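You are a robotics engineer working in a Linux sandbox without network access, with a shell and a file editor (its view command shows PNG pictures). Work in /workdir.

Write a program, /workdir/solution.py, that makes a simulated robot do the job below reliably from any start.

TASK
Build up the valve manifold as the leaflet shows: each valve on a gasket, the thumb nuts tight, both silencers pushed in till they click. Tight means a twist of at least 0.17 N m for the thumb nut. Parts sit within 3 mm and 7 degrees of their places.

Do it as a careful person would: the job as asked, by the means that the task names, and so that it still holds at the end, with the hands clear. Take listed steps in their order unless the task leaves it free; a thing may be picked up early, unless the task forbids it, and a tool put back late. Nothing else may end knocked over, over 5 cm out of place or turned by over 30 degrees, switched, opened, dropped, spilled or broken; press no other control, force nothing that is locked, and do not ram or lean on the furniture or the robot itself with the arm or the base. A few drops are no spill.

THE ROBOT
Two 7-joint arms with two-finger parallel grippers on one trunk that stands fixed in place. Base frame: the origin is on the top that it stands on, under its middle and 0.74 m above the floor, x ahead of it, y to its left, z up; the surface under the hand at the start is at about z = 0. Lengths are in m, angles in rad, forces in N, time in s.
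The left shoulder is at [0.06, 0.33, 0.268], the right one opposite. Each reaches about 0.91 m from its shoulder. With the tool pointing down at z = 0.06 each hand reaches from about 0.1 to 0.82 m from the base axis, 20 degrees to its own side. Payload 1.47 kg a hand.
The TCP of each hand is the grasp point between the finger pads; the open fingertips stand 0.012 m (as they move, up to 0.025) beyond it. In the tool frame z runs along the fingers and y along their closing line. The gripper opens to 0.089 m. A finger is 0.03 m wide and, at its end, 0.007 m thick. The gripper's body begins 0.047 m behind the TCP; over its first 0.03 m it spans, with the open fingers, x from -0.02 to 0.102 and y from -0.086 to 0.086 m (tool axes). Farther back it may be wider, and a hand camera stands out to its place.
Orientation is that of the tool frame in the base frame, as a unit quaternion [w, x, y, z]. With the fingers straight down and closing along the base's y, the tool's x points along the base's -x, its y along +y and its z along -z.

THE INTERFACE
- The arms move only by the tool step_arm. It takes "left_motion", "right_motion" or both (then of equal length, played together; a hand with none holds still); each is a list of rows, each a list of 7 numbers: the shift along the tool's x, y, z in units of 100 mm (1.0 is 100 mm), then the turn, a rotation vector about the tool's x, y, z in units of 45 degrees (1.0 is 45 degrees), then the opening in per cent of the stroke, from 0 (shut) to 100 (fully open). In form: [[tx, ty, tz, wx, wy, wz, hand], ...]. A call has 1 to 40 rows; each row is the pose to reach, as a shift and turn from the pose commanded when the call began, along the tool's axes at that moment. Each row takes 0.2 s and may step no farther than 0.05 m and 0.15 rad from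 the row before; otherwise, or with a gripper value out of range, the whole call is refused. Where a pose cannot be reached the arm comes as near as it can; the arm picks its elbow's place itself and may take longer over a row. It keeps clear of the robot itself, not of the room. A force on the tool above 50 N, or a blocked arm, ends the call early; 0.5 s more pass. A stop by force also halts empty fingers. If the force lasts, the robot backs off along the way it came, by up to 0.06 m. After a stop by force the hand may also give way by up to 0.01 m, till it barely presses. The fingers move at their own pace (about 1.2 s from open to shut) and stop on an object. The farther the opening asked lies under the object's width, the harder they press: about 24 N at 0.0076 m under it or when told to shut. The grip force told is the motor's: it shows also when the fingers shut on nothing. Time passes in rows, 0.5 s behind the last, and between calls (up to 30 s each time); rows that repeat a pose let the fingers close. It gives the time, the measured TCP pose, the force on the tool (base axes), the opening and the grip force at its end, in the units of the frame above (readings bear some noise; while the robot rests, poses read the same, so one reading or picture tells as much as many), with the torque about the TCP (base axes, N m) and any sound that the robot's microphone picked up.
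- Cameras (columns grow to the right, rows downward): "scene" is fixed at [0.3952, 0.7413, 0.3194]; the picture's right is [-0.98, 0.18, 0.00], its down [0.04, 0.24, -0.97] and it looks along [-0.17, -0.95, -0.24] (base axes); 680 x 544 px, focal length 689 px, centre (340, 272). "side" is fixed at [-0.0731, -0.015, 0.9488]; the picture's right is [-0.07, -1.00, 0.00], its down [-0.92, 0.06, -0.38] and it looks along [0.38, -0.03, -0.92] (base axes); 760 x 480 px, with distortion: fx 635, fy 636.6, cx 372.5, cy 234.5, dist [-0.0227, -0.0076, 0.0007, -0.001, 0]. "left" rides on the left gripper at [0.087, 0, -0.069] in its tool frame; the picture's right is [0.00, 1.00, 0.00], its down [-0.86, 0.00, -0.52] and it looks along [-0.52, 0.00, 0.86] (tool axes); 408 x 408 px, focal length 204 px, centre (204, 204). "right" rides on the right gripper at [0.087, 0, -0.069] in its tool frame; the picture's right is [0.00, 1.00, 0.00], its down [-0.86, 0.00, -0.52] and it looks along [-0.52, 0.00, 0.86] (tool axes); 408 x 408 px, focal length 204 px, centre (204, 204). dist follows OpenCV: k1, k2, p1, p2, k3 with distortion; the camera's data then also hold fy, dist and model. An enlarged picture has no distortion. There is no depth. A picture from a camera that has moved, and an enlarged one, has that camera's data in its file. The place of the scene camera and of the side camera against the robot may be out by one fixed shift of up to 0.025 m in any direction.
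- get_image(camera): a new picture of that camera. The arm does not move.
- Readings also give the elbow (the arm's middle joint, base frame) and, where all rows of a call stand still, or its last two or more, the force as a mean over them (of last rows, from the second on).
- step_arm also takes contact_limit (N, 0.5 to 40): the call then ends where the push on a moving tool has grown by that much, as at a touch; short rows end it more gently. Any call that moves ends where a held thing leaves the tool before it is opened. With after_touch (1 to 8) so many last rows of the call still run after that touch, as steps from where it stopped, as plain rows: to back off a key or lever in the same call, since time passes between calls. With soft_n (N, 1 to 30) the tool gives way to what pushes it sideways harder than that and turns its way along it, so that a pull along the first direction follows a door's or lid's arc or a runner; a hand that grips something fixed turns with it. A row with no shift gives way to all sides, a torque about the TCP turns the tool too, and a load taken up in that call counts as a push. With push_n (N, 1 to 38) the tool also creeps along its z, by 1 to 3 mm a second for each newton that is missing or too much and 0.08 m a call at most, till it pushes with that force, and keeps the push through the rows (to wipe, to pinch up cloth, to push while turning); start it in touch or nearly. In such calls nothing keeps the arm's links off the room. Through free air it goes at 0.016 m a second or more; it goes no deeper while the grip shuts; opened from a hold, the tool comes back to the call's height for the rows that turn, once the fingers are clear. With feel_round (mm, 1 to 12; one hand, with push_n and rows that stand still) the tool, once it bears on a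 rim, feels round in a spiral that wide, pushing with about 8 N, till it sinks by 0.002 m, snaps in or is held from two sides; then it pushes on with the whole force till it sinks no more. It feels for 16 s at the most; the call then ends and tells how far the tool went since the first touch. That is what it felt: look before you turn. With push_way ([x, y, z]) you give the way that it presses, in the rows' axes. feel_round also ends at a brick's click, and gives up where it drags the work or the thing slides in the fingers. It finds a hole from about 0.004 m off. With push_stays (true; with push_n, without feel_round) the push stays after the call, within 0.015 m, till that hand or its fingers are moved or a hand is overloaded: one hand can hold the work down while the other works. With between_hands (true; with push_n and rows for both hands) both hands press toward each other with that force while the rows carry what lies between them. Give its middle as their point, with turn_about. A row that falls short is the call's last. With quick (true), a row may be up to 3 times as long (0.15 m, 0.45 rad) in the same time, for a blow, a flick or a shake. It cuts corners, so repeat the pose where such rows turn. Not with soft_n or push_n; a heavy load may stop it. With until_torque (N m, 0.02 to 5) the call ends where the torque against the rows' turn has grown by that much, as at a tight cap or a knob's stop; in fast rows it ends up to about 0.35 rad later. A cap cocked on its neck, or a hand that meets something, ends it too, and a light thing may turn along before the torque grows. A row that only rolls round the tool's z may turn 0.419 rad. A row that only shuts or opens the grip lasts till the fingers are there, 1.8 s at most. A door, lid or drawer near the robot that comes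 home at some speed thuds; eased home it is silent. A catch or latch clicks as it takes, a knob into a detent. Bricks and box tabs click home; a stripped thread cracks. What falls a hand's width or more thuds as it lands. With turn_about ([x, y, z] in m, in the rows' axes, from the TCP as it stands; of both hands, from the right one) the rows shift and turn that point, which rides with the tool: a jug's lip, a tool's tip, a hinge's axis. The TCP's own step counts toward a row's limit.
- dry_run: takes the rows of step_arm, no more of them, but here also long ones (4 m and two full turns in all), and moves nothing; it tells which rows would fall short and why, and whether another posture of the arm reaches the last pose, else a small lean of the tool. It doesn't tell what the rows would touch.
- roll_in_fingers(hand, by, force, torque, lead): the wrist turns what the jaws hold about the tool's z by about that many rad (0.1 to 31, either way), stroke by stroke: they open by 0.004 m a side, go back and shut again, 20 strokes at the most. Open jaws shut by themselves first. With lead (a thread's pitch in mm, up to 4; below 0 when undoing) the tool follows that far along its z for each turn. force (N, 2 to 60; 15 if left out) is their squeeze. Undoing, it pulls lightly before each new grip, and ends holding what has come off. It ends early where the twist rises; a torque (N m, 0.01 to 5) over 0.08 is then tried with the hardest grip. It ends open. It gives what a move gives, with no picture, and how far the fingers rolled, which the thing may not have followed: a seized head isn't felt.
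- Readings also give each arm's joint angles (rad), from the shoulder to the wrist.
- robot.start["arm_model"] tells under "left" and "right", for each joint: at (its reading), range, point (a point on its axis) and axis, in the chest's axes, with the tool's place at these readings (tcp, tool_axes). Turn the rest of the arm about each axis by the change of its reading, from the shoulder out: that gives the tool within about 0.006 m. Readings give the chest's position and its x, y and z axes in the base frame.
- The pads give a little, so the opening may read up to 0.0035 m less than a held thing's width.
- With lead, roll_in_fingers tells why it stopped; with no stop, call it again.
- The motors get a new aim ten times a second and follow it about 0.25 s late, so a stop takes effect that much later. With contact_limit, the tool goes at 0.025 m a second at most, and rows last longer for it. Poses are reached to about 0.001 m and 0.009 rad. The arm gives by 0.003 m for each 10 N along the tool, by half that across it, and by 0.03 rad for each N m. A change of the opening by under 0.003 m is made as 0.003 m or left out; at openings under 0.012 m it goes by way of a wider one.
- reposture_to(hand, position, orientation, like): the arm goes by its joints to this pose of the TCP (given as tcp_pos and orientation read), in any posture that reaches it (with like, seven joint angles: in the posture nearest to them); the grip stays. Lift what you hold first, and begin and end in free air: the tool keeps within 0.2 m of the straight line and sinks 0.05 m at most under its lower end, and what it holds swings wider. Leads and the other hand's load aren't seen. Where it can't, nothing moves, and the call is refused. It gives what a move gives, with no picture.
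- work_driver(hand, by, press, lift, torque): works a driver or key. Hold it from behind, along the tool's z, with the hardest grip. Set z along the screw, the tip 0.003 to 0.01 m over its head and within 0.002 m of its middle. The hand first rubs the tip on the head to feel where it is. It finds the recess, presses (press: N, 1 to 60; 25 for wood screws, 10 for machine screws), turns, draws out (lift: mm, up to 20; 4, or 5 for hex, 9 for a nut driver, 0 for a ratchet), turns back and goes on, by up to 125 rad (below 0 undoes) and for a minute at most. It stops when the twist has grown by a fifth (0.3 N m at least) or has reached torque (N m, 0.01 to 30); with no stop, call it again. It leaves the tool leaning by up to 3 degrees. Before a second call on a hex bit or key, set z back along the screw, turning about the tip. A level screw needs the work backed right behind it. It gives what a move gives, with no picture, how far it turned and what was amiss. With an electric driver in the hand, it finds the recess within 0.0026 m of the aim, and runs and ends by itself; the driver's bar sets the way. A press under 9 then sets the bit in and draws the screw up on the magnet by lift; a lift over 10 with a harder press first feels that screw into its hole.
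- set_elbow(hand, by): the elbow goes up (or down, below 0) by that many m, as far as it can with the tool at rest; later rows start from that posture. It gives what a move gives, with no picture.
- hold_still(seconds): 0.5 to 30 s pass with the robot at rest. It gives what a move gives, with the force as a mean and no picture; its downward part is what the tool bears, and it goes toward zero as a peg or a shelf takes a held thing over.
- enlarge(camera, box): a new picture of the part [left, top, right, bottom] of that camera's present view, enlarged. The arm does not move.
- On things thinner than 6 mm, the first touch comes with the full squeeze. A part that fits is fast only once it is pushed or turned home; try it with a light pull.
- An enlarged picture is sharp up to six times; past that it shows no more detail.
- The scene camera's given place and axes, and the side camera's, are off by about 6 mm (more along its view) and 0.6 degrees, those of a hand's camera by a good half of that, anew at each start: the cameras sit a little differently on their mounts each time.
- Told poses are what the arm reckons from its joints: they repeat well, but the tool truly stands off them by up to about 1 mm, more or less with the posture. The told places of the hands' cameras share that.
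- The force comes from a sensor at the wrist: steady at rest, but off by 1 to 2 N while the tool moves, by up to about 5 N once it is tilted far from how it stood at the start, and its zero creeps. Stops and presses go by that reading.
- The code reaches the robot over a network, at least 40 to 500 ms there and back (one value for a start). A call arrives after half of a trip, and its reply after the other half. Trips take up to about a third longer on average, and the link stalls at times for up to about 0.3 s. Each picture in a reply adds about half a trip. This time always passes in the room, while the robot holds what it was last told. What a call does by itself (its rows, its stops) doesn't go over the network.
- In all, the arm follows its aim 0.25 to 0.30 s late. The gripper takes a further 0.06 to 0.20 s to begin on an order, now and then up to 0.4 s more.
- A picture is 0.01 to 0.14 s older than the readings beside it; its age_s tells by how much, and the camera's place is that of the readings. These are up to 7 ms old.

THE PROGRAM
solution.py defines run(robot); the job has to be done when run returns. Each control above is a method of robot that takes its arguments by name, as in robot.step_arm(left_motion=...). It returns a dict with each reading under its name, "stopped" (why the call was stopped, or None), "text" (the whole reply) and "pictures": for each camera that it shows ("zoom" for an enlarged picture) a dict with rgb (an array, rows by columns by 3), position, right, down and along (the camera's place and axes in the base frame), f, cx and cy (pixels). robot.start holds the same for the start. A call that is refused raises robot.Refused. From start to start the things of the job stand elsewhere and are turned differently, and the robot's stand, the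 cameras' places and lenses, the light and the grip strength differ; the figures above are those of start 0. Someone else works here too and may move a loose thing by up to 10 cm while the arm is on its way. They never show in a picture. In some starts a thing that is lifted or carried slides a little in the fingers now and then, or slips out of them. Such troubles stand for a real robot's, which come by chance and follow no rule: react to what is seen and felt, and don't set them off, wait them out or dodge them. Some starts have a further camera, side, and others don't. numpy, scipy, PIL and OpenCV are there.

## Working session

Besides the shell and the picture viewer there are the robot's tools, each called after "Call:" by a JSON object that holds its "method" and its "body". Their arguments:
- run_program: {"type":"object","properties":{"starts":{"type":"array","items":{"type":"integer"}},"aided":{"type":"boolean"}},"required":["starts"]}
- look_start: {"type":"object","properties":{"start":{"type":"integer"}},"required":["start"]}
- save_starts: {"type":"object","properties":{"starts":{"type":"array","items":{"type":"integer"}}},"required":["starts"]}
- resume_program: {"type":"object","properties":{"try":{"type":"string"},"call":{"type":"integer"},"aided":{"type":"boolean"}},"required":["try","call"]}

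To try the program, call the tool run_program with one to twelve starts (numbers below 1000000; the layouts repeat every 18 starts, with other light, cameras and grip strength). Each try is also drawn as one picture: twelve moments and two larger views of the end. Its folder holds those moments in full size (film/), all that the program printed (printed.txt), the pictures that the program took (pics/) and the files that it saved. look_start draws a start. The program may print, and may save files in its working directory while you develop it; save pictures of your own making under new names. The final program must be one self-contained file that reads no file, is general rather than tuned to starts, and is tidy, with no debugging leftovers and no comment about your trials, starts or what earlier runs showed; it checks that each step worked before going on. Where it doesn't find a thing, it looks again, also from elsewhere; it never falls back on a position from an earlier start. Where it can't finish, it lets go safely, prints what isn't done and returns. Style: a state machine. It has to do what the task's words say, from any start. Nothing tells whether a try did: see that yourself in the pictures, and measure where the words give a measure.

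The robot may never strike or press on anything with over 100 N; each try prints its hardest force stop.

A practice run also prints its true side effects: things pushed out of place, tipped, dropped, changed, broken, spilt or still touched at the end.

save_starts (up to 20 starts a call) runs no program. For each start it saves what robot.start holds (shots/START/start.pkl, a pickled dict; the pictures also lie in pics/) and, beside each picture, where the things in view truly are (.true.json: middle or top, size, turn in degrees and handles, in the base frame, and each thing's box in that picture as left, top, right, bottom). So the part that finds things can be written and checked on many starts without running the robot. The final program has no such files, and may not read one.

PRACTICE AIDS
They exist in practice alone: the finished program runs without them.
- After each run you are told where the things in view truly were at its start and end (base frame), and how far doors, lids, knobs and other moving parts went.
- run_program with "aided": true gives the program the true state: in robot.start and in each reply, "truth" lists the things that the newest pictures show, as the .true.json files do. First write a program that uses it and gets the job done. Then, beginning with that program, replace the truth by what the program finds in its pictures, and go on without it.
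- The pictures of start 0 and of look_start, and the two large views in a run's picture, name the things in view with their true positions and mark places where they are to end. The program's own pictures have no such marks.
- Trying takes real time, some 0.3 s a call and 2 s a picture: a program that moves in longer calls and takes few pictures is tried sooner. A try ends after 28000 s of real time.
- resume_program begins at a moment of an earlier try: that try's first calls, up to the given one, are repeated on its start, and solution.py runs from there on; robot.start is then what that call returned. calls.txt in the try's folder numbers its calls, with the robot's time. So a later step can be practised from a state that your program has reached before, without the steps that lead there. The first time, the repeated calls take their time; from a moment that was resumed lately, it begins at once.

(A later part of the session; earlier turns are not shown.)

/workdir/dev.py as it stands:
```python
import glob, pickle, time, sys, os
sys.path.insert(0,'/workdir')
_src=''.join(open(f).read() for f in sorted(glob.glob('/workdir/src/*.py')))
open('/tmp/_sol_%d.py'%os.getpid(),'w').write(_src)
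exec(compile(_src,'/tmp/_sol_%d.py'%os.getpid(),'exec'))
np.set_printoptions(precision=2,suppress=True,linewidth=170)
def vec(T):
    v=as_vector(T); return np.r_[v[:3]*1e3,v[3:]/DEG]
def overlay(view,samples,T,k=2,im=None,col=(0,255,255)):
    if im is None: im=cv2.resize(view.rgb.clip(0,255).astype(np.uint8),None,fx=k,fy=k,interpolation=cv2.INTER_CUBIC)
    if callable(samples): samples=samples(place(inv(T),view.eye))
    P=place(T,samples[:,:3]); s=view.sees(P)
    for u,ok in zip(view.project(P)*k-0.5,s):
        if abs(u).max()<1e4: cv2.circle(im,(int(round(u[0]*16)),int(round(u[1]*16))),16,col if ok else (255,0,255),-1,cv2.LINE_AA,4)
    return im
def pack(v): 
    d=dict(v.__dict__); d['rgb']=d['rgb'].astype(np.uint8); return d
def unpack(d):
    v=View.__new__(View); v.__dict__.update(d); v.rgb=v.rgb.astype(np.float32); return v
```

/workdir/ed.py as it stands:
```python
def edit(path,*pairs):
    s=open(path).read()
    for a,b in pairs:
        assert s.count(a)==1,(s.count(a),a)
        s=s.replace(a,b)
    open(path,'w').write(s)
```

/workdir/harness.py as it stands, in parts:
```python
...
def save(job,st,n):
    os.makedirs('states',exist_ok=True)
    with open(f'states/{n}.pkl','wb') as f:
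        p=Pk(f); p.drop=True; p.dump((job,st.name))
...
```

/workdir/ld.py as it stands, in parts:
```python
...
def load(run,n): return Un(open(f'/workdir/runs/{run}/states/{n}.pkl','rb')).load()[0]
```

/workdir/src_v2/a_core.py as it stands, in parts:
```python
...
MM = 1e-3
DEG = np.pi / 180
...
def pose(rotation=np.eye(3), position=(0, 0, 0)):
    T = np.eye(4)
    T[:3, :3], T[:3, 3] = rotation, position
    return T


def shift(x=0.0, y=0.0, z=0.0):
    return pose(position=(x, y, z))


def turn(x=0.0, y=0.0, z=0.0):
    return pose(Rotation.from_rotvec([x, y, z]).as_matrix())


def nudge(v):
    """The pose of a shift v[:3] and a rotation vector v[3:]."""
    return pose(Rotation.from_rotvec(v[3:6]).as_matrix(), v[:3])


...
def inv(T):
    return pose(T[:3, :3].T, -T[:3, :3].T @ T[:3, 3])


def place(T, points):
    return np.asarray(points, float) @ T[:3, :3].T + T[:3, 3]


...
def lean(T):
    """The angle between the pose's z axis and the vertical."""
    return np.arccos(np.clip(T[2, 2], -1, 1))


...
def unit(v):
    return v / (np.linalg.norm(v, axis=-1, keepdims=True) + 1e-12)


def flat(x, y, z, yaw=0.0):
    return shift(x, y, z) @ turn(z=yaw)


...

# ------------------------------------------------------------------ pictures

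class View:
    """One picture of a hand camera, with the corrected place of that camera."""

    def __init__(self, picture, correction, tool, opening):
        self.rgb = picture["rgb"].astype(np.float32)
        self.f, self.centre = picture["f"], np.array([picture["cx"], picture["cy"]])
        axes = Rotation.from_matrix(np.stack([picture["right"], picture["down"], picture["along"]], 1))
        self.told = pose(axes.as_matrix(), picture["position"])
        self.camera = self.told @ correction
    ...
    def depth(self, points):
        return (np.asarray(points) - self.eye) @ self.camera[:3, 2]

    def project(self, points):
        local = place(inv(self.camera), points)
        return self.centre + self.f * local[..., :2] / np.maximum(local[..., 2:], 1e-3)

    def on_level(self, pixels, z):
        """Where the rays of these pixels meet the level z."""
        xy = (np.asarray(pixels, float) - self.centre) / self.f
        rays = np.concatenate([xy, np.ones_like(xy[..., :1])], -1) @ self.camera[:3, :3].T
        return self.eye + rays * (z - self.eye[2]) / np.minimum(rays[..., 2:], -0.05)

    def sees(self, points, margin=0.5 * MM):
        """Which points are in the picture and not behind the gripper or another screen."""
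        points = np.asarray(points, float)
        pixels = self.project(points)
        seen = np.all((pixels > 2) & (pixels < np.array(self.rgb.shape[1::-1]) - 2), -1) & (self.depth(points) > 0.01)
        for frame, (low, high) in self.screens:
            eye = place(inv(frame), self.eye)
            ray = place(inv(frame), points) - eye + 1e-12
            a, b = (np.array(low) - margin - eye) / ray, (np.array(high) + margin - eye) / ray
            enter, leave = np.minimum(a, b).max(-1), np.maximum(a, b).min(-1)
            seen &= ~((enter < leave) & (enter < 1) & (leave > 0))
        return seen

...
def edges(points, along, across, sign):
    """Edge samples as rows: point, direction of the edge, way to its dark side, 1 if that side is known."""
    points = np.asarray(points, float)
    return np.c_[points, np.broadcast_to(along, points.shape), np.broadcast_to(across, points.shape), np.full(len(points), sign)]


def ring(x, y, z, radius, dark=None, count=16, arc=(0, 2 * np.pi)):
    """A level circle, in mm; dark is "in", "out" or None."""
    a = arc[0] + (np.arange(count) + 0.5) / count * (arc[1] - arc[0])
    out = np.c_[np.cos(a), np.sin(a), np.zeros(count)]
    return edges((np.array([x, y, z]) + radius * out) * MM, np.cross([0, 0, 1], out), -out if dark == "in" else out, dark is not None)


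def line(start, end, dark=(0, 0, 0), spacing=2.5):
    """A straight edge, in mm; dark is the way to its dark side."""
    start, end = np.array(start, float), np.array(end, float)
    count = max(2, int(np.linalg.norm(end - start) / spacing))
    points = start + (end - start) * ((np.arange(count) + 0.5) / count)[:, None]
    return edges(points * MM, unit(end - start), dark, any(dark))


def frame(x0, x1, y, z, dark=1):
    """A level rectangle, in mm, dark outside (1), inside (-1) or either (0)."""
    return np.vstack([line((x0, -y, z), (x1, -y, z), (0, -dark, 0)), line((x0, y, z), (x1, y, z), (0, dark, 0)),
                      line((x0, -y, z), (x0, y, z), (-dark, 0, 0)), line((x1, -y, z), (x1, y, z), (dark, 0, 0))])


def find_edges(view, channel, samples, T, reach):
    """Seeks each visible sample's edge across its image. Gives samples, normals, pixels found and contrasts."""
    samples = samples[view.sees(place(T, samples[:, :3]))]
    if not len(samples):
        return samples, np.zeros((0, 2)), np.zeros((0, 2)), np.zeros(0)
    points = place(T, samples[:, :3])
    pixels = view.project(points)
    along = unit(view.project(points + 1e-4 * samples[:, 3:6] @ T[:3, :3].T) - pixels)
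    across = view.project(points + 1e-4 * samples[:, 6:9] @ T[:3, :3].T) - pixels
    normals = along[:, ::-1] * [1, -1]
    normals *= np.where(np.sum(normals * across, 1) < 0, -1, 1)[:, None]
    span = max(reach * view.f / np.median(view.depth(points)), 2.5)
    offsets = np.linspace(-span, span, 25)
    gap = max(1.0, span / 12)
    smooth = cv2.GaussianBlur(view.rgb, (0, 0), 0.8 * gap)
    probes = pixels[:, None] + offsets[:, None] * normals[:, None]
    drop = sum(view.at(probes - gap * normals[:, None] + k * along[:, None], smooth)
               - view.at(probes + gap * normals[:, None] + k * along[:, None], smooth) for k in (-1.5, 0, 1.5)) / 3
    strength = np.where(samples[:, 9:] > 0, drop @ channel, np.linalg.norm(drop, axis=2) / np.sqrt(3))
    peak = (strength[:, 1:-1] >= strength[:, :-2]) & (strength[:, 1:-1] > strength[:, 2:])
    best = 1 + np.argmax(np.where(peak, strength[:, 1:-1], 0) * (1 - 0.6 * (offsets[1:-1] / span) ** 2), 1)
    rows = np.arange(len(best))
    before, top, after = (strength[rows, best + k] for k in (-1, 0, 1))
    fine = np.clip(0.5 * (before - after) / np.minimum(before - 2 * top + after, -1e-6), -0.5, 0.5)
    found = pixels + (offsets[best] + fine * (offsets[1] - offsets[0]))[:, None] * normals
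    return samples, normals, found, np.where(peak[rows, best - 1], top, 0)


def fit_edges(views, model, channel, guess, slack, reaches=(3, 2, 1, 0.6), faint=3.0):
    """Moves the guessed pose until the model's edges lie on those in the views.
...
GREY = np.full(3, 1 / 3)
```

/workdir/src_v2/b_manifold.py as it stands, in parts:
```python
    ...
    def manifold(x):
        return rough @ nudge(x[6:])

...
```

View /workdir/v/shape.png

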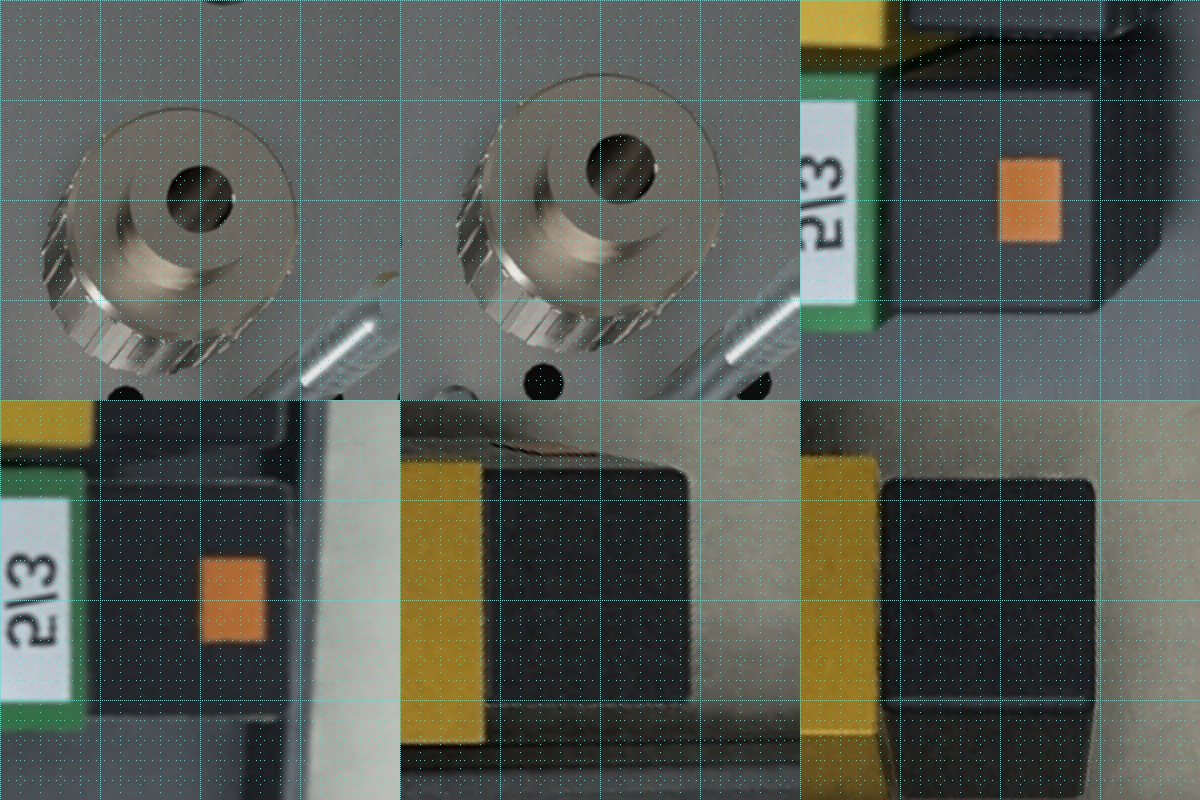

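```bash
cd /workdir && cat > src/c_parts.py <<'E'


# ------------------------------------------------------------------ the parts
# Their frames: origin in the middle of the underside (of gasket and valve: under the stud hole),
# z up as built in, x away from the pin hole. Their shapes are given in mm.

GASKET_THICK, VALVE_HEIGHT, NUT_WIDTH, STEM_LENGTH = 3 * MM, 28 * MM, 24 * MM, 14.5 * MM
TRAY_HALF, TRAY_FLOOR, TRAY_RIM = np.array([74.5, 92]) * MM, 5 * MM, 12 * MM
HUES = {"red": 10, "yellow": 46, "green": 130, "blue": 220}
CHROMA = {"red": np.array([1, -0.7, -0.3]), "blue": np.array([-0.8, -0.2, 1]),
          "green": np.array([-0.7, 1, -0.3]), "yellow": np.array([0.6, 0.4, -1])}
GASKET_BODY, VALVE_BODY, SOLENOID = ((-32, -13, 0), (32, 13, 3)), ((-32, -13, 0), (32, 13, 28)), ((32, -12, 2), (54, 12, 26))
NUT_PROFILE = ((0, 6, 7), (6.4, 15.6, 11.7))  # low, high, radius
SILENCER_PROFILE = ((1, 14.5, 3.9), (14.5, 22.5, 7.6), (22.5, 49, 7.5))
X, Y, Z = np.eye(3)


def block(low, high, eye, coloured=True, spacing=2.5):
    """The edges of a block that the eye sees; beyond the outline of a coloured one there is less colour."""
    limits, found = np.array([low, high], float), []
    for a, b in ((0, 1), (1, 2), (2, 0)):
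        for i, j in itertools.product((0, 1), repeat=2):
            ways = np.array([(X, Y, Z)[a] * (2 * i - 1), (X, Y, Z)[b] * (2 * j - 1)])
            start, end = limits.copy()
            start[a], start[b] = end[a], end[b] = limits[i, a], limits[j, b]
            facing = ways @ unit(eye / MM - (start + end) / 2)
            if facing.max() > 0.15 and facing.min() < 0.02:
                found.append(line(start, end, ways[facing.argmin()] * coloured, spacing))
            elif facing.min() > 0.15 and coloured:
                found.append(line(start, end))
    return np.vstack(found)


def faces_seen(eye, top):
    """The height of the top or of the underside, if the eye sees it well enough."""
    return [z for z, way in ((top, 1), (0, -1)) if way * unit(eye / MM - z * Z)[2] > 0.2]


def flanks(low, high, radius, eye):
    """The two lines that bound a cylinder as the eye sees it."""
    angles = np.arctan2(eye[1], eye[0]) + np.array([-1, 1]) * np.arccos(min(radius * MM / (np.hypot(*eye[:2]) + 1e-9), 0.85))
    return np.vstack([line((x, y, low), (x, y, high), spacing=1.5) for x, y in radius * np.c_[np.cos(angles), np.sin(angles)]])


def gasket_edges(eye):
    holes = [(0, 0, 3.45), (-22, 0, 2.95)] + [(x, y, 2.25) for x, y in STATION_PORTS]
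    return np.vstack([block(*GASKET_BODY, eye)] + [ring(x, y, z, r, "in", 12) for x, y, r in holes for z in faces_seen(eye, 3)])


def valve_edges(eye):
    found = [block(*VALVE_BODY, eye), block(*SOLENOID, eye, False, 6)]
    for z in faces_seen(eye, 28):
        found += [ring(0, 0, z, 3.65, "in", 20), ring(-22, 0, z, 3.15, "in", 20)] + [frame(14.1, 30.4, 10.2, z, -1)] * (z > 0)
    found = np.vstack(found)
    for box in (VALVE_BODY, SOLENOID):
        found = found[~behind(found[:, :3], eye, *np.multiply(box, MM), -0.3 * MM)]
    return found


def nut_edges(eye):
    found = [ring(0, 0, z, 3.3, None, 28) for z in faces_seen(eye, 16)]
    for low, high, radius in NUT_PROFILE:
        found += [ring(0, 0, z, radius, None, int(2.8 * radius)) for z in (low, high)] + [flanks(low, high, radius, eye)]
    found = np.vstack(found)
    rays = found[:, None, :3] / MM + unit(eye - found[:, None, :3]) * np.arange(1, 25, 1.5)[:, None]
    radii, heights = np.hypot(rays[..., 0], rays[..., 1]), rays[..., 2]
    hidden = [(radii < radius - 0.3) & (low < heights) & (heights < high) for low, high, radius in NUT_PROFILE]
    return found[~np.any(hidden, (0, 2))]


def silencer_edges(eye):
    """The outline of the turned body as the eye sees it, and the line between its black and white."""
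    x, y, height = eye / MM
    toward, distance = np.arctan2(y, x), max(np.hypot(x, y), 9)
    near, far = (toward - 1.3, toward + 1.3), (toward + np.pi - 1.3, toward + np.pi + 1.3)
    found = [ring(0, 0, 22.5, 7.5, None, 14, near), ring(0, 0, 51, 6, None, 12, far if height > 51 else near)]
    if height < 14.5 + 0.5 * distance:
        found.append(ring(0, 0, 0, 3, None, 8, near if height > 0 else far))
    for low, high, radius in SILENCER_PROFILE:
        under_collar = np.clip(7 * (height - high) / distance, 0, 11) if high < 15 else 0
        found.append(flanks(low, high - under_collar, radius, eye))
    return np.vstack(found)


def grid(xs, ys, zs):
    return np.array(list(itertools.product(xs, ys, zs)), float) * MM


def skin(low, high, spacing=4.5):
    """Points all over the faces of a block."""
    points = grid(*(np.unique(np.linspace(a, b, int((b - a) / spacing) + 2)) for a, b in zip(low, high)))
    return points[np.any(np.isclose(points / MM, low) | np.isclose(points / MM, high), 1)]


def slab(x0, x1, y0, y1, z, spacing=4.5):
    return skin((x0, y0, z), (x1, y1, z), spacing)


def circles(radius, *heights):
    return np.vstack([ring(0, 0, z, radius, count=int(2 * radius))[:, :3] for z in heights])


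@dataclass
class Grip:
    """Where the pads may close on a part (mm): along which of its axes, over what width and how far past the point."""
    point: tuple
    axis: np.ndarray
    width: float
    depths: tuple
    cost: float = 0.0


@dataclass(eq=False)
class Kind:
    name: str
    edges: Callable
    colour: str        # or None, for bare metal and for black and white
    bulk: np.ndarray   # points all over it
    middle: np.ndarray
    rests: list        # how it may lie on a flat top: (its axis that points up, regrips that it is then from being built in)
    grips: list

    @property
    def is_round(self):
        return self.colour is None

    @property
    def channel(self):
        """The mix of colours in which its edges show best."""
        return CHROMA.get(self.colour, GREY)

    def rest_height(self, rotation):
        """How high its middle is above what it lies on."""
        return -((self.bulk - self.middle) @ rotation[2]).min()


GASKET = Kind("gasket", gasket_edges, "red", skin(*GASKET_BODY), 1.5 * MM * Z, [(Z, 0), (-Z, 0)],
              [Grip((x, 0, 1.5), Y, 26, (4.5,), abs(x) / 6) for x in (0, -18, 18)] + [Grip((0, 0, 1.5), X, 64, (4.5,), 3)])
VALVES = {colour: Kind(f"{colour} valve", valve_edges, colour, np.vstack([skin(*VALVE_BODY), skin(*SOLENOID)]), 14 * MM * Z,
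                       [(Z, 0), (Y, 1), (-Y, 1), (X, 1), (-X, 1), (-Z, 2)],
                       [Grip((x, 0, 14), axis, width, (6,), abs(x) / 8) for x in (0, -16, 16) for axis, width in ((Y, 26), (Z, 28))]
                       + [Grip((11, 0, 14), X, 86, (6,), 6)])
          for colour in ("blue", "yellow", "green")}
NUT = Kind("thumb nut", nut_edges, None, np.vstack([circles(7, 0, 16), circles(12, 6, 11, 16)]), 10 * MM * Z,
           [(Z, 0), (X, 1), (-Z, 2)], [Grip((0, 0, 11), Y, 24, (6, 3))])
SILENCER = Kind("silencer", silencer_edges, None, np.vstack([circles(4, *range(0, 15, 3)), circles(8, *range(15, 52, 3))]), 30 * MM * Z,
                [(X, 0), (Z, np.inf)],
                [Grip((0, 0, z), Y, 15, (6.5, 3.5), abs(z - 36) / 20) for z in range(12, 57, 4)] + [Grip((0, 0, 25.5), Z, 51, (6, 3.5), 3)])
KINDS = [GASKET, *VALVES.values(), NUT, SILENCER]


@dataclass(eq=False)
class Part:
    kind: Kind
    pose: np.ndarray
    views: list = field(default_factory=list)  # in which it was found

    @property
    def points(self):
        return place(self.pose, self.kind.bulk)

    @property
    def middle(self):
        return place(self.pose, self.kind.middle)


# ------------------------------------------------------------------ finding parts

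def ramp(value, zero, one):
    return np.clip((value - zero) / (one - zero), 0, 1).astype(np.float32)


def coloured(view, colour):
    """Which pixels have this colour."""
    hue, saturation, value = cv2.split(cv2.cvtColor(cv2.GaussianBlur(view.rgb, (0, 0), 0.6) / 255, cv2.COLOR_RGB2HSV))
    return (saturation > 0.36) & (value > 0.16) & (np.abs((hue - HUES[colour] + 180) % 360 - 180) < (36 if HUES[colour] > 90 else 18))


def disc(radius):
    return cv2.getStructuringElement(cv2.MORPH_ELLIPSE, (2 * int(radius + 0.5) + 1,) * 2)


class Outlines:
    """For each pixel of a view and each of 16 directions: whether an edge lies near it, of any sort or with its dark side that way."""

    def __init__(self, view, channel, point):
        self.view, self.scale = view, MM * view.f / view.depth(point)
        smooth = cv2.GaussianBlur(np.log(view.rgb + 25), (0, 0), max(0.8, 0.4 * self.scale))
        down, right = np.multiply(np.gradient(smooth, axis=(0, 1)), self.scale)
        across = [right * np.cos(a) + down * np.sin(a) for a in np.arange(16) * np.pi / 8]
        sizes, signed = [np.linalg.norm(slope, axis=2) / np.sqrt(3) for slope in across[:8]], [-slope @ channel for slope in across]
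        strengths = [sizes[k % 8] - 2 * sizes[(k + 4) % 8] for k in range(16)] + [signed[k] - 2 * np.abs(signed[k - 4]) for k in range(16)]
        self.maps = np.array([cv2.GaussianBlur(cv2.dilate(ramp(strength, 0.008, 0.035), disc(self.scale)), (0, 0), 0.6 * self.scale)
                              for strength in strengths])

    def match(self, kind, rotation, middles, least=0.0):
        """The share of the part's edges that show, if it lies turned like this with its middle at each of these places."""
        view, T = self.view, pose(rotation, middles.mean(0)) @ shift(*-kind.middle)
        samples = kind.edges(place(inv(T), view.eye))
        normals = edge_normals(view, samples, T)[2]
        layers = np.round(np.arctan2(normals[:, 1], normals[:, 0]) * 8 / np.pi).astype(int) % 16 + 16 * samples[:, 9].astype(int)
        offsets, shares = (samples[:, :3] - kind.middle) @ rotation.T, np.ones(len(middles))
        for stride in (len(samples) // 16, 1):
            alive = shares > least
            pixels = np.clip(view.project(middles[alive, None] + offsets[::stride]), 0, len(view.rgb) - 1).astype(int)
            shares[alive] = self.maps[layers[::stride], pixels[..., 1], pixels[..., 0]].mean(1)
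        return shares


def upward(axis):
    """The least turn that brings this axis of a part upright."""
    return turn(x=np.pi) if axis[2] < -0.999 else nudge(np.r_[0, 0, 0, unit(np.cross(axis, Z)) * np.arccos(axis[2])])


def attitudes(kind, strewn):
    """The rotations to try: how the part is laid out or, if strewn, any way that it may have fallen."""
    if kind.is_round:
        leans = np.arange(0, 181, 22.5) if strewn else (0, 90, 180) if kind is NUT else (0, 90)
        poses = [turn(z=yaw) @ turn(y=angle * DEG) for angle in leans
                 for yaw in np.linspace(0, 2 * np.pi, int(np.sin(angle * DEG) * (19 if kind is NUT else 35)) + 1, False)]
    else:
        rolls = (range(-60, 61, 30) if kind is GASKET else range(0, 360, 30)) if strewn else [0]
        poses = [turn(z=yaw * DEG) @ turn(y=pitch * DEG) @ turn(x=roll * DEG) for yaw in range(0, 360, 10) for roll in rolls
                 for pitch in ((0, -25, 25) if strewn and roll % 90 == 0 else [0])]
        if strewn and kind is not GASKET:
            poses += [turn(z=yaw * DEG) @ upward(end) for yaw in range(0, 360, 15) for end in (X, -X)]
    return [T[:3, :3] for T in poses]


def best_fit(views, kind, guesses, slack, enough=1.0):
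    """Fits the part from one guess after another. Gives the pose with the largest share of edges found, and that share."""
    slack, best = np.multiply(slack, (1, 1, 1, 1, 1, not kind.is_round)), (None, -1.0)
    for guess in guesses:
        best = max(best, fit_edges(views, kind.edges, kind.channel, guess, slack), key=lambda fit: fit[1])
        if best[1] >= enough:
            break
    return best


def measure(views, kind, guesses, rise, tilt):
    """Fits a loose part, whose height may be out by rise (mm) and whose lean by tilt (degrees)."""
    fits = [best_fit(views, kind, [T], (np.abs(T[:3, :3].T) @ [[4, tilt], [4, tilt], [rise, 10]]).T.ravel()) for T in guesses]
    return max(fits, key=lambda fit: fit[1])


def survey(view, kind, floor, strewn=False):
    """The parts of this kind that seem to be in the view, the surest first; floor gives the height of what is under them."""
    outlines = Outlines(view, kind.channel, view.on_level(np.full(2, len(view.rgb) / 2), 0.02))
    cue, patch = outlines.maps[:16].max(0) if kind.is_round else coloured(view, kind.colour), disc(10 * outlines.scale)
    cue = cv2.filter2D(cue.astype(np.float32), -1, patch / patch.sum())
    pixels = 2 * np.argwhere(cue[::2, ::2] > 0.45)[:, ::-1] + 0.5
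    pixels = pixels[view.sees(view.on_level(pixels, 0.02))]
    tiles, guesses = pixels // 68 @ (1, 100), []
    for tile in np.unique(tiles):
        here = pixels[tiles == tile]
        levels = floor(view, here)
        for rotation in attitudes(kind, strewn):
            middles = view.on_level(here, levels[:, None] + kind.rest_height(rotation))
            shares = outlines.match(kind, rotation, middles, 0.5)
            while shares.max() > 0.55:
                best = shares.argmax()
                guesses.append((shares[best], middles[best], pose(rotation, middles[best]) @ shift(*-kind.middle)))
                shares[np.linalg.norm(middles - middles[best], axis=1) < 15 * MM] = 0
    guesses.sort(key=lambda guess: -guess[0])
    found = []
    while guesses and len(found) < 6:
        gaps = np.linalg.norm(view.project([guess[1] for guess in guesses]) - view.project(guesses[0][1]), axis=1) / outlines.scale
        T, share = measure([view], kind, [guess[2] for guess, gap in zip(guesses, gaps) if gap < 8][:3], 4, 10 if strewn else 1)
        found.append((share, guesses[0][0], Part(kind, T, [view])))
        guesses = [guess for guess, gap in zip(guesses, gaps) if gap > 18]
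    return found


def blobs(mask):
    """The outlines of the mask's patches, largest first."""
    outlines = cv2.findContours(mask.astype(np.uint8), cv2.RETR_EXTERNAL, cv2.CHAIN_APPROX_NONE)[0]
    return sorted((outline[:, 0] for outline in outlines), key=cv2.contourArea, reverse=True)


def find_tray(view):
    """The pose of the yellow tray, if all of it is in the view."""
    for outline in blobs(coloured(view, "yellow"))[:1]:
        rim = view.on_level(outline + 0.5, TRAY_RIM)[:, :2]
        corners = cv2.boxPoints(cv2.minAreaRect(rim.astype(np.float32)))
        short, long = sorted(corners[1:3] - corners[:2], key=np.linalg.norm)
        if np.allclose([np.linalg.norm(short), np.linalg.norm(long)], 2 * TRAY_HALF, atol=8 * MM):
            return flat(*corners.mean(0), 0, np.arctan(short[1] / short[0]))
    return None


def valve_order(view, manifold):
    """The valves' colours from left to right, from the largest drawing that has all three in a row, or None."""
    found = []
    for colour in VALVES:
        drawn = [(colour, view.on_level(outline.mean(0), 0.03), cv2.contourArea(outline)) for outline in blobs(coloured(view, colour))]
        found.append([blob for blob in drawn if blob[1][0] > manifold[0, 3] + 0.12 and blob[2] > 20][:5])
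    for triple in sorted(itertools.product(*found), key=lambda triple: -min(blob[2] for blob in triple)):
        colours, (left, middle, right), _ = zip(*sorted(triple, key=lambda blob: -blob[1][1]))
        span = left - right
        if 0.02 < span[1] < 0.09 and abs(span[0]) < 0.6 * span[1] and np.linalg.norm((left + right) / 2 - middle) < 0.2 * span[1]:
            return colours
    return None
E
cat > /tmp/e1.py <<'E'
import sys; sys.path.insert(0,'/workdir')
from ed import edit
edit('src/a_core.py',
('''# ------------------------------------------------------------------ pictures
''','''# ------------------------------------------------------------------ pictures

def behind(points, eye, low, high, margin):
    """Which points a block, grown by margin, hides from the eye."""
    rays = points - eye + 1e-12
    a, b = (np.subtract(low, margin) - eye) / rays, (np.add(high, margin) - eye) / rays
    enter, leave = np.minimum(a, b).max(-1), np.maximum(a, b).min(-1)
    return (enter < leave) & (enter < 1) & (leave > 0)

'''),
('''        for frame, (low, high) in self.screens:
            eye = place(inv(frame), self.eye)
            ray = place(inv(frame), points) - eye + 1e-12
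            a, b = (np.array(low) - margin - eye) / ray, (np.array(high) + margin - eye) / ray
            enter, leave = np.minimum(a, b).max(-1), np.maximum(a, b).min(-1)
            seen &= ~((enter < leave) & (enter < 1) & (leave > 0))
''','''        for frame, box in self.screens:
            seen &= ~behind(place(inv(frame), points), place(inv(frame), self.eye), *box, margin)
'''),
('''def find_edges(view''','''def edge_normals(view, samples, T):
    """The samples' pixels, the directions of their edges in the picture and the ways to their dark sides."""
    points = place(T, samples[:, :3])
    pixels = view.project(points)
    along = unit(view.project(points + 1e-4 * samples[:, 3:6] @ T[:3, :3].T) - pixels)
    across = view.project(points + 1e-4 * samples[:, 6:9] @ T[:3, :3].T) - pixels
    normals = along[:, ::-1] * [1, -1]
    return pixels, along, normals * np.where(np.sum(normals * across, 1) < 0, -1, 1)[:, None]


def find_edges(view'''),
('''    points = place(T, samples[:, :3])
    pixels = view.project(points)
    along = unit(view.project(points + 1e-4 * samples[:, 3:6] @ T[:3, :3].T) - pixels)
    across = view.project(points + 1e-4 * samples[:, 6:9] @ T[:3, :3].T) - pixels
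    normals = along[:, ::-1] * [1, -1]
    normals *= np.where(np.sum(normals * across, 1) < 0, -1, 1)[:, None]
    span = max(reach * view.f / np.median(view.depth(points)), 2.5)
''','''    pixels, along, normals = edge_normals(view, samples, T)
    span = max(reach * view.f / view.depth(T[:3, 3]), 2.5)
'''))
E
python /tmp/e1.py
mkdir -p later && mv src/d_room.py src/e_job.py later/
cat > mkset.py <<'E'
# all far views with the truth at that time
from dev import *
S=[]
CORR=pickle.load(open('corr.pkl','rb'))
for d in sorted(glob.glob('runs/01[56]_start*')):
    s=int(d.split('start')[1]); L=pickle.load(open(d+'/log.pkl','rb')); tr=pickle.load(open(d+'/truth.pkl','rb'))
    for e in L:
        if e['tag'] in('yellow','grey'):
            if e['hand']=='right' and CORR.get(s) is not None: e['view']['camera']=e['view']['told']@CORR[s]
            S.append(dict(name=f'{d[5:]}:{e["tag"]}',view=e['view'],truth=tr,hand=e['hand'],near=None))
for d in sorted(glob.glob('runs/02[15]_start*')):
    L=pickle.load(open(d+'/log.pkl','rb'))
    for i,e in enumerate(L[:80]):
        v=unpack(e['view'])
        if e['tag']=='FIND' and v.eye[2]>0.24 and 'fits' not in e:
            nx=L[i+1] if i+1<len(L) and L[i+1]['tag']=='FIND' and 'fits' in L[i+1] else None
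            S.append(dict(name=f'{d[5:]}:{i}',view=e['view'],truth=e['truth'],hand=e['hand'],near=nx and nx['view'],fit=nx and nx['fits'][-1]))
for d in sorted(glob.glob('runs/026_start*')):
    D=pickle.load(open(d+'/drops.pkl','rb'))
    for i,e in enumerate(D):
        if e['tag']=='far': S.append(dict(name=f'{d[5:]}:{i}',view=e['view'],truth=e['truth'],hand=e['hand'],near=None,drop=True))
print(len(S),sum(s['near'] is not None for s in S)); pickle.dump(S,open('farset.pkl','wb'))
E
python mkset.py
cat > t_far.py <<'E'
from dev import *
S=pickle.load(open('farset.pkl','rb'))
NAME={'gasket':'valve gasket','thumb nut':'thumb nut','silencer':'silencer'}
def floor_for(truth):
    m=[t for t in truth if 'manifold' in t['name']]
    def floor(view,pixels):
        z=np.full(len(pixels),TRAY_FLOOR)
        if m:
            x,y,_=(view.on_level(pixels,MANIFOLD_TOP+0.008)-m[0]['centre']).T
            z[(abs(x)<0.038)&(abs(y)<0.124)]=MANIFOLD_TOP
        return z
    return floor
def centre(p): return place(p.pose,(p.kind.bulk.min(0)+p.kind.bulk.max(0))/2)
def evaluate(e,kinds,strewn):
    v=unpack(e['view']); out=[]
    for kind in kinds:
        t0=time.time(); found=survey(v,kind,floor_for(e['truth']),strewn); dt=time.time()-t0
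        tr=[t for t in e['truth'] if t['name']==NAME.get(kind.name,'solenoid valve')]
        for share,score,p in found:
            gaps=[np.linalg.norm(v.project(t['centre'])-v.project(centre(p)))*0.69 for t in tr]
            k=int(np.argmin(gaps)) if gaps else None
            hit=tr[k] if gaps and gaps[k]<6 else None
            out.append((kind.name,share,score,hit,round(lean(p.pose)/DEG),centre(p),dt))
    return out
if __name__=='__main__':
    sel=eval(sys.argv[1]); strewn=len(sys.argv)>2
    for e in sel:
        kinds=KINDS[:4] if e['hand']=='left' else KINDS[4:]
        out=evaluate(e,kinds,strewn); print(e['name'])
        for name in dict.fromkeys(o[0] for o in out):
            os_=[o for o in out if o[0]==name]
            print('   ',name[:6],f'{os_[0][6]:.1f}s',*[f"{'+' if o[3] else '-'}{o[1]:.2f}/{o[2]:.2f}/{o[4]}"+(f"({o[3].get('tilt')})" if o[3] and abs((o[3].get('tilt') or 0)-o[4])>12 else '') for o in os_])
E
python t_far.py "S[:8]"
```

```text
210 127
015_start19:yellow
    thumb  1.1s +0.75/1.00/0 +0.90/1.00/0 +0.81/1.00/0 -0.56/0.91/0 -0.63/0.83/90 -0.39/0.82/90
    silenc 1.3s +0.84/0.99/0 +0.99/0.98/91 -0.65/0.91/0 -0.45/0.83/0 -0.50/0.83/90 -0.45/0.78/0
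015_start19:grey
    gasket 0.6s +0.91/1.00/0 +0.67/1.00/0 +0.84/0.99/1 -0.48/0.57/0 -0.41/0.57/0 -0.40/0.56/0
    blue v 0.3s +0.75/0.92/0 -0.51/0.67/0
    yellow 0.4s +0.93/0.98/0 -0.39/0.72/1
    green  0.3s +0.84/0.91/0 -0.46/0.63/0
015_start20:yellow
    thumb  1.0s -0.73/0.99/0 +0.52/0.87/0 -0.51/0.79/0 -0.45/0.69/90 -0.40/0.63/0 +0.64/0.59/0
    silenc 1.3s -0.83/0.90/90 +0.98/0.89/90 -0.72/0.76/0 -0.58/0.69/0 -0.70/0.68/1 -0.47/0.68/0
015_start20:grey
    gasket 0.7s +0.33/0.98/0 +0.41/0.97/0 +0.49/0.95/0 -0.28/0.56/0 -0.37/0.56/0 -0.29/0.55/0
    blue v 0.4s +0.95/0.95/0 -0.41/0.63/0
    yellow 0.3s +0.89/0.98/0 -0.48/0.68/0
    green  0.3s +0.91/0.93/0 -0.52/0.59/0
015_start21:yellow
    thumb  1.0s +0.89/0.97/0 +0.84/0.73/0 -0.48/0.71/0 -0.44/0.68/180 -0.56/0.66/90 -0.47/0.60/90
    silenc 1.4s +0.96/0.96/90 +0.97/0.95/91 -0.69/0.76/90 -0.41/0.72/0 -0.82/0.69/1 -0.47/0.68/0
015_start21:grey
    gasket 0.7s +0.60/0.91/0 +0.58/0.90/0 +0.49/0.90/0
    blue v 0.4s +0.83/0.86/1 -0.36/0.57/0
    yellow 0.3s +0.77/0.87/0 -0.40/0.59/0
    green  0.3s +0.80/0.85/0
015_start22:yellow
    thumb  0.9s +0.85/0.93/0 +0.73/0.87/0 +0.81/0.69/0 -0.65/0.67/90 -0.30/0.59/180
    silenc 1.3s +0.95/0.96/0 +0.84/0.95/0 -0.09/0.79/0 -0.67/0.78/90 -0.49/0.67/90 -0.81/0.67/0
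015_start22:grey
    gasket 0.6s +1.00/0.96/0 +1.00/0.94/0 +0.89/0.94/0
    blue v 0.4s +0.89/0.80/0
    yellow 0.3s +0.91/0.84/0 -0.38/0.57/0
    green  0.3s +0.97/0.80/0
```

```bash
cd /workdir && cat > v_far.py <<'E'
from t_far import *
from PIL import Image
ims=[]
for a in sys.argv[1:]:
    i,k,*st=a.split(':'); e=S[int(i)]; v=unpack(e['view']); kind=KINDS[int(k)]
    found=survey(v,kind,floor_for(e['truth']),bool(st)); im=None; z=1.8
    for share,score,p in found:
        im=overlay(v,kind.edges,p.pose,z,im); u=v.project(p.middle)*z
        cv2.putText(im,f'{share:.2f}/{score:.2f}',(int(u[0])+20,int(u[1])-20),0,0.5,(255,0,0),1)
    if im is None: im=cv2.resize(v.rgb.astype(np.uint8),None,fx=z,fy=z)
    ims.append(im)
n=min(2,len(ims)); ims+=[np.zeros_like(ims[0])]*(-len(ims)%n)
Image.fromarray(np.vstack([np.hstack(ims[i:i+n]) for i in range(0,len(ims),n)])).save('v/far.png')
E
python v_far.py 2:4 4:4 3:0 2:5
```

```text
(no output)
```

View /workdir/v/far.png

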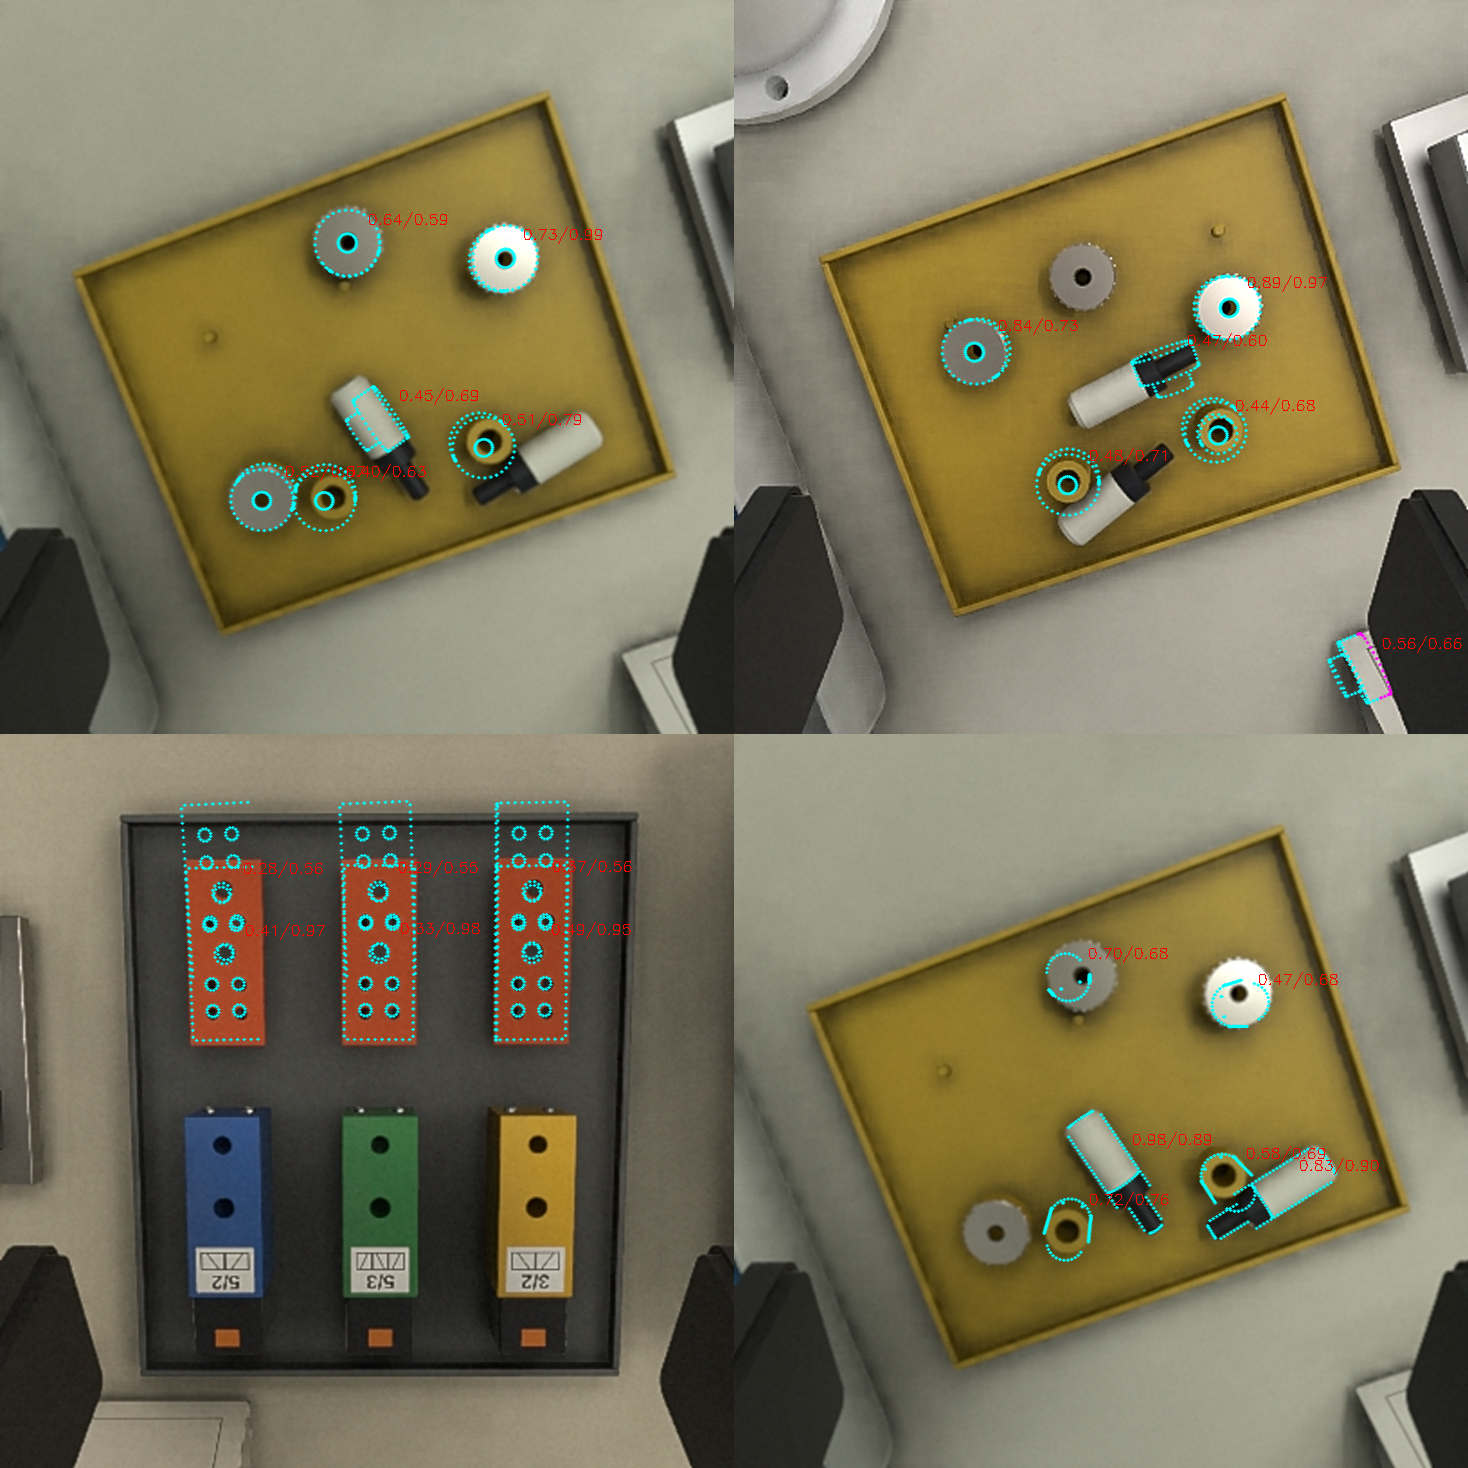

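```bash
cd /workdir && python - <<'E'
s=open('src/c_parts.py').read()
a=s.index('def survey('); b=s.index('def blobs(')
s=s[:a]+'''def hunches(view, kind, floor, strewn):
    """Where parts of this kind may lie, as (share of edges near their places, part); floor gives the height of what is under them."""
    outlines = Outlines(view, kind.channel, view.on_level(np.full(2, len(view.rgb) / 2), 0.02))

    def around(image, radius):
        patch = disc(radius * outlines.scale)
        return cv2.filter2D(image.astype(np.float32), -1, patch / patch.sum())[::2, ::2]

    if kind.is_round:
        likely = (around(coloured(view, "yellow"), 6) < 0.45) & (around(outlines.maps[:16].max(0), 14) > 0.25)
    else:
        likely = around(coloured(view, kind.colour), 10) > 0.45
    pixels = 2 * np.argwhere(likely)[:, ::-1] + 0.5
    pixels = pixels[view.sees(view.on_level(pixels, 0.02))]
    tiles = pixels // 68 @ (1, 100)
    for here in (pixels[tiles == tile] for tile in np.unique(tiles)):
        levels = floor(view, here)
        for rotation in attitudes(kind, strewn):
            middles = view.on_level(here, levels[:, None] + kind.rest_height(rotation))
            shares = outlines.match(kind, rotation, middles, 0.5)
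            while shares.max() > 0.6:
                best = shares.argmax()
                yield shares[best], Part(kind, pose(rotation, middles[best]) @ shift(*-kind.middle), [view])
                shares[np.linalg.norm(middles - middles[best], axis=1) < 15 * MM] = 0


def survey(view, kinds, floor, strewn=False):
    """The parts that seem to be in the view, the surest first."""
    found = []
    for kind in kinds:
        guesses = sorted(hunches(view, kind, floor, strewn), key=lambda hunch: -hunch[0])
        for _ in range(6):
            if guesses:
                score, part = guesses[0]
                gaps = np.linalg.norm([other.middle - part.middle for _, other in guesses], axis=1)
                rivals = [other.pose for (_, other), gap in zip(guesses, gaps) if gap < 8 * MM][:3]
                part.pose, share = measure([view], kind, rivals, 3 if kind.is_round else 15, 10 if strewn else 1)
                part.sureness = (score + share) / 2
                found.append(part)
                guesses = [guess for guess, gap in zip(guesses, gaps) if gap > 15 * MM]
    parts = []
    for part in sorted(found, key=lambda part: -part.sureness):
        if part.sureness > 0.6 and not any(other.covers(part.middle, view) for other in parts):
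            parts.append(part)
    return parts


'''+s[b:]
s=s.replace('''    views: list = field(default_factory=list)  # in which it was found
''','''    views: list = field(default_factory=list)  # in which it was found
    sureness: float = 1.0
''').replace('''        return place(self.pose, self.kind.middle)

''','''        return place(self.pose, self.kind.middle)

    def covers(self, point, view):
        """Whether the point lies within the part's outline in this view."""
        outline = cv2.convexHull(view.project(self.points).astype(np.float32))
        return cv2.pointPolygonTest(outline, tuple(view.project(point)), True) > -3

''',1)
open('src/c_parts.py','w').write(s)
E
cat > t_far.py <<'E'
from dev import *
S=pickle.load(open('farset.pkl','rb'))
NAME={'gasket':'valve gasket','thumb nut':'thumb nut','silencer':'silencer'}
def floor_for(truth):
    m=[t for t in truth if 'manifold' in t['name']]
    def floor(view,pixels):
        z=np.full(len(pixels),TRAY_FLOOR)
        if m:
            x,y,_=(view.on_level(pixels,MANIFOLD_TOP+0.008)-m[0]['centre']).T
            z[(abs(x)<0.038)&(abs(y)<0.124)]=MANIFOLD_TOP
        return z
    return floor
def centre(p): return place(p.pose,(p.kind.bulk.min(0)+p.kind.bulk.max(0))/2)
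def evaluate(i,strewn=False):
    e=S[i]; v=unpack(e['view']); kinds=KINDS[:4] if e['hand']=='left' else KINDS[4:]
    t0=time.time(); found=survey(v,kinds,floor_for(e['truth']),strewn); dt=time.time()-t0
    names={NAME.get(k.name,'solenoid valve') for k in kinds}
    tr=[t for t in e['truth'] if t['name'] in names and v.sees(np.array([t['centre']]),0.015)[0] and np.all(np.abs(v.project(t['centre'])-204)<175)]
    m=[t for t in e['truth'] if 'manifold' in t['name']]
    built=lambda c:not e.get('drop') and m and abs(c[1]-m[0]['centre'][1])<0.125 and abs(c[0]-m[0]['centre'][0])<0.05
    out=[]; used=set()
    for p in found:
        c=centre(p); hit=None
        for k,t in enumerate(e['truth']):
            if t['name']==NAME.get(p.kind.name,'solenoid valve') and np.linalg.norm(v.project(t['centre'])-v.project(c))*0.69<9: hit=t; used.add(id(t))
        out.append((p.kind.name.split()[-1][:3],p.sureness,hit,round(lean(p.pose)/DEG),c,bool(built(c))))
    missed=[t for t in tr if id(t) not in used and not built(t['centre'])]
    return i,out,missed,dt
def ev(a): return evaluate(*a)
if __name__=='__main__':
    import multiprocessing as mp
    cv2.setNumThreads(1)
    sel=eval(sys.argv[1]); strewn=len(sys.argv)>2
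    R=mp.Pool(2).map(ev,[(i,strewn) for i in sel]); pickle.dump(R,open('/tmp/R.pkl','wb'))
    for k in('gas','val','nut','sil'):
        T=np.sort([o[1] for r in R for o in r[1] if o[0]==k and o[2] and not o[5]]); F=np.sort([o[1] for r in R for o in r[1] if o[0]==k and not o[2] and not o[5]])[::-1]
        print(k,'true',len(T),T[:10],'med',round(np.median(T),2) if len(T) else 0,'false',len(F),F[:12])
    print('time',np.mean([r[3] for r in R]),max(r[3] for r in R))
    for i,out,missed,dt in R:
        wrong=[(o[0],round(o[1],2),o[3],o[2].get('tilt')) for o in out if o[2] and not o[5] and o[2].get('tilt') is not None and min(abs(o[2]['tilt']-o[3]),abs(180-o[2]['tilt']-o[3]) if o[0]=='gas' else 99)>12]
        big=[(o[0],round(o[1],2),o[3],(o[4]*1e3).round().tolist()) for o in out if not o[2] and not o[5] and o[1]>0.8]
        if missed or wrong or big: print(i,S[i]['name'],'missed',[(t['name'][-5:],t['centre'],t.get('tilt')) for t in missed],'wrong',wrong,'false',big)
E
OMP_NUM_THREADS=1 python t_far.py "[i for i,e in enumerate(S) if not e.get('drop')]"
```

```text
gas true 95 [0.75 0.78 0.79 0.82 0.82 0.82 0.83 0.83 0.83 0.84] med 0.92 false 0 []
val true 188 [0.73 0.74 0.74 0.74 0.76 0.76 0.76 0.76 0.77 0.77] med 0.91 false 0 []
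nut true 101 [0.76 0.76 0.78 0.78 0.79 0.79 0.79 0.79 0.8  0.8 ] med 0.89 false 14 [0.86 0.72 0.7  0.69 0.68 0.68 0.66 0.66 0.64 0.62 0.62 0.62]
sil true 154 [0.85 0.86 0.86 0.87 0.88 0.88 0.88 0.88 0.89 0.89] med 0.97 false 126 [0.99 0.98 0.91 0.85 0.84 0.79 0.78 0.75 0.74 0.74 0.73 0.73]
time 1.7555670620482644 2.7762699127197266
12 016_start25:yellow missed [] wrong [] false [('sil', np.float64(0.84), 90, [467.0, -249.0, 13.0])]
118 025_start26:77 missed [] wrong [] false [('sil', np.float64(0.91), 1, [427.0, -211.0, 30.0]), ('sil', np.float64(0.85), 0, [443.0, -182.0, 31.0])]
143 025_start28:67 missed [] wrong [] false [('sil', np.float64(0.99), 90, [342.0, -146.0, 13.0]), ('sil', np.float64(0.98), 90, [350.0, -254.0, 13.0]), ('nut', np.float64(0.86), 180, [328.0, -93.0, 11.0])]
```

```bash
cd /workdir && sed -i 's/round(o\[1\],2)/float(round(o[1],2))/g' t_far.py && OMP_NUM_THREADS=1 python t_far.py "[i for i,e in enumerate(S) if e.get('drop')]" 1
```

```text
multiprocessing.pool.RemoteTraceback: 
"""
Traceback (most recent call last):
  File "/workdir/t_far.py", line 29, in ev
    def ev(a): return evaluate(*a)
                      ~~~~~~~~^^^^
  File "/workdir/t_far.py", line 16, in evaluate
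    t0=time.time(); found=survey(v,kinds,floor_for(e['truth']),strewn); dt=time.time()-t0
                          ~~~~~~^^^^^^^^^^^^^^^^^^^^^^^^^^^^^^^^^^^^^^
  File "/tmp/_sol_5040.py", line 902, in survey
    guesses = sorted(hunches(view, kind, floor, strewn), key=lambda hunch: -hunch[0])
  File "/tmp/_sol_5040.py", line 891, in hunches
    shares = outlines.match(kind, rotation, middles, 0.5)
  File "/tmp/_sol_5040.py", line 831, in match
    pixels = np.clip(view.project(middles[alive, None] + offsets[::stride]), 0, len(view.rgb) - 1).astype(int)
                                                         ~~~~~~~^^^^^^^^^^
ValueError: slice step cannot be zero
"""

The above exception was the direct cause of the following exception:

Traceback (most recent call last):
  File "/workdir/t_far.py", line 34, in <module>
    R=mp.Pool(2).map(ev,[(i,strewn) for i in sel]); pickle.dump(R,open('/tmp/R.pkl','wb'))
ValueError: slice step cannot be zero
```

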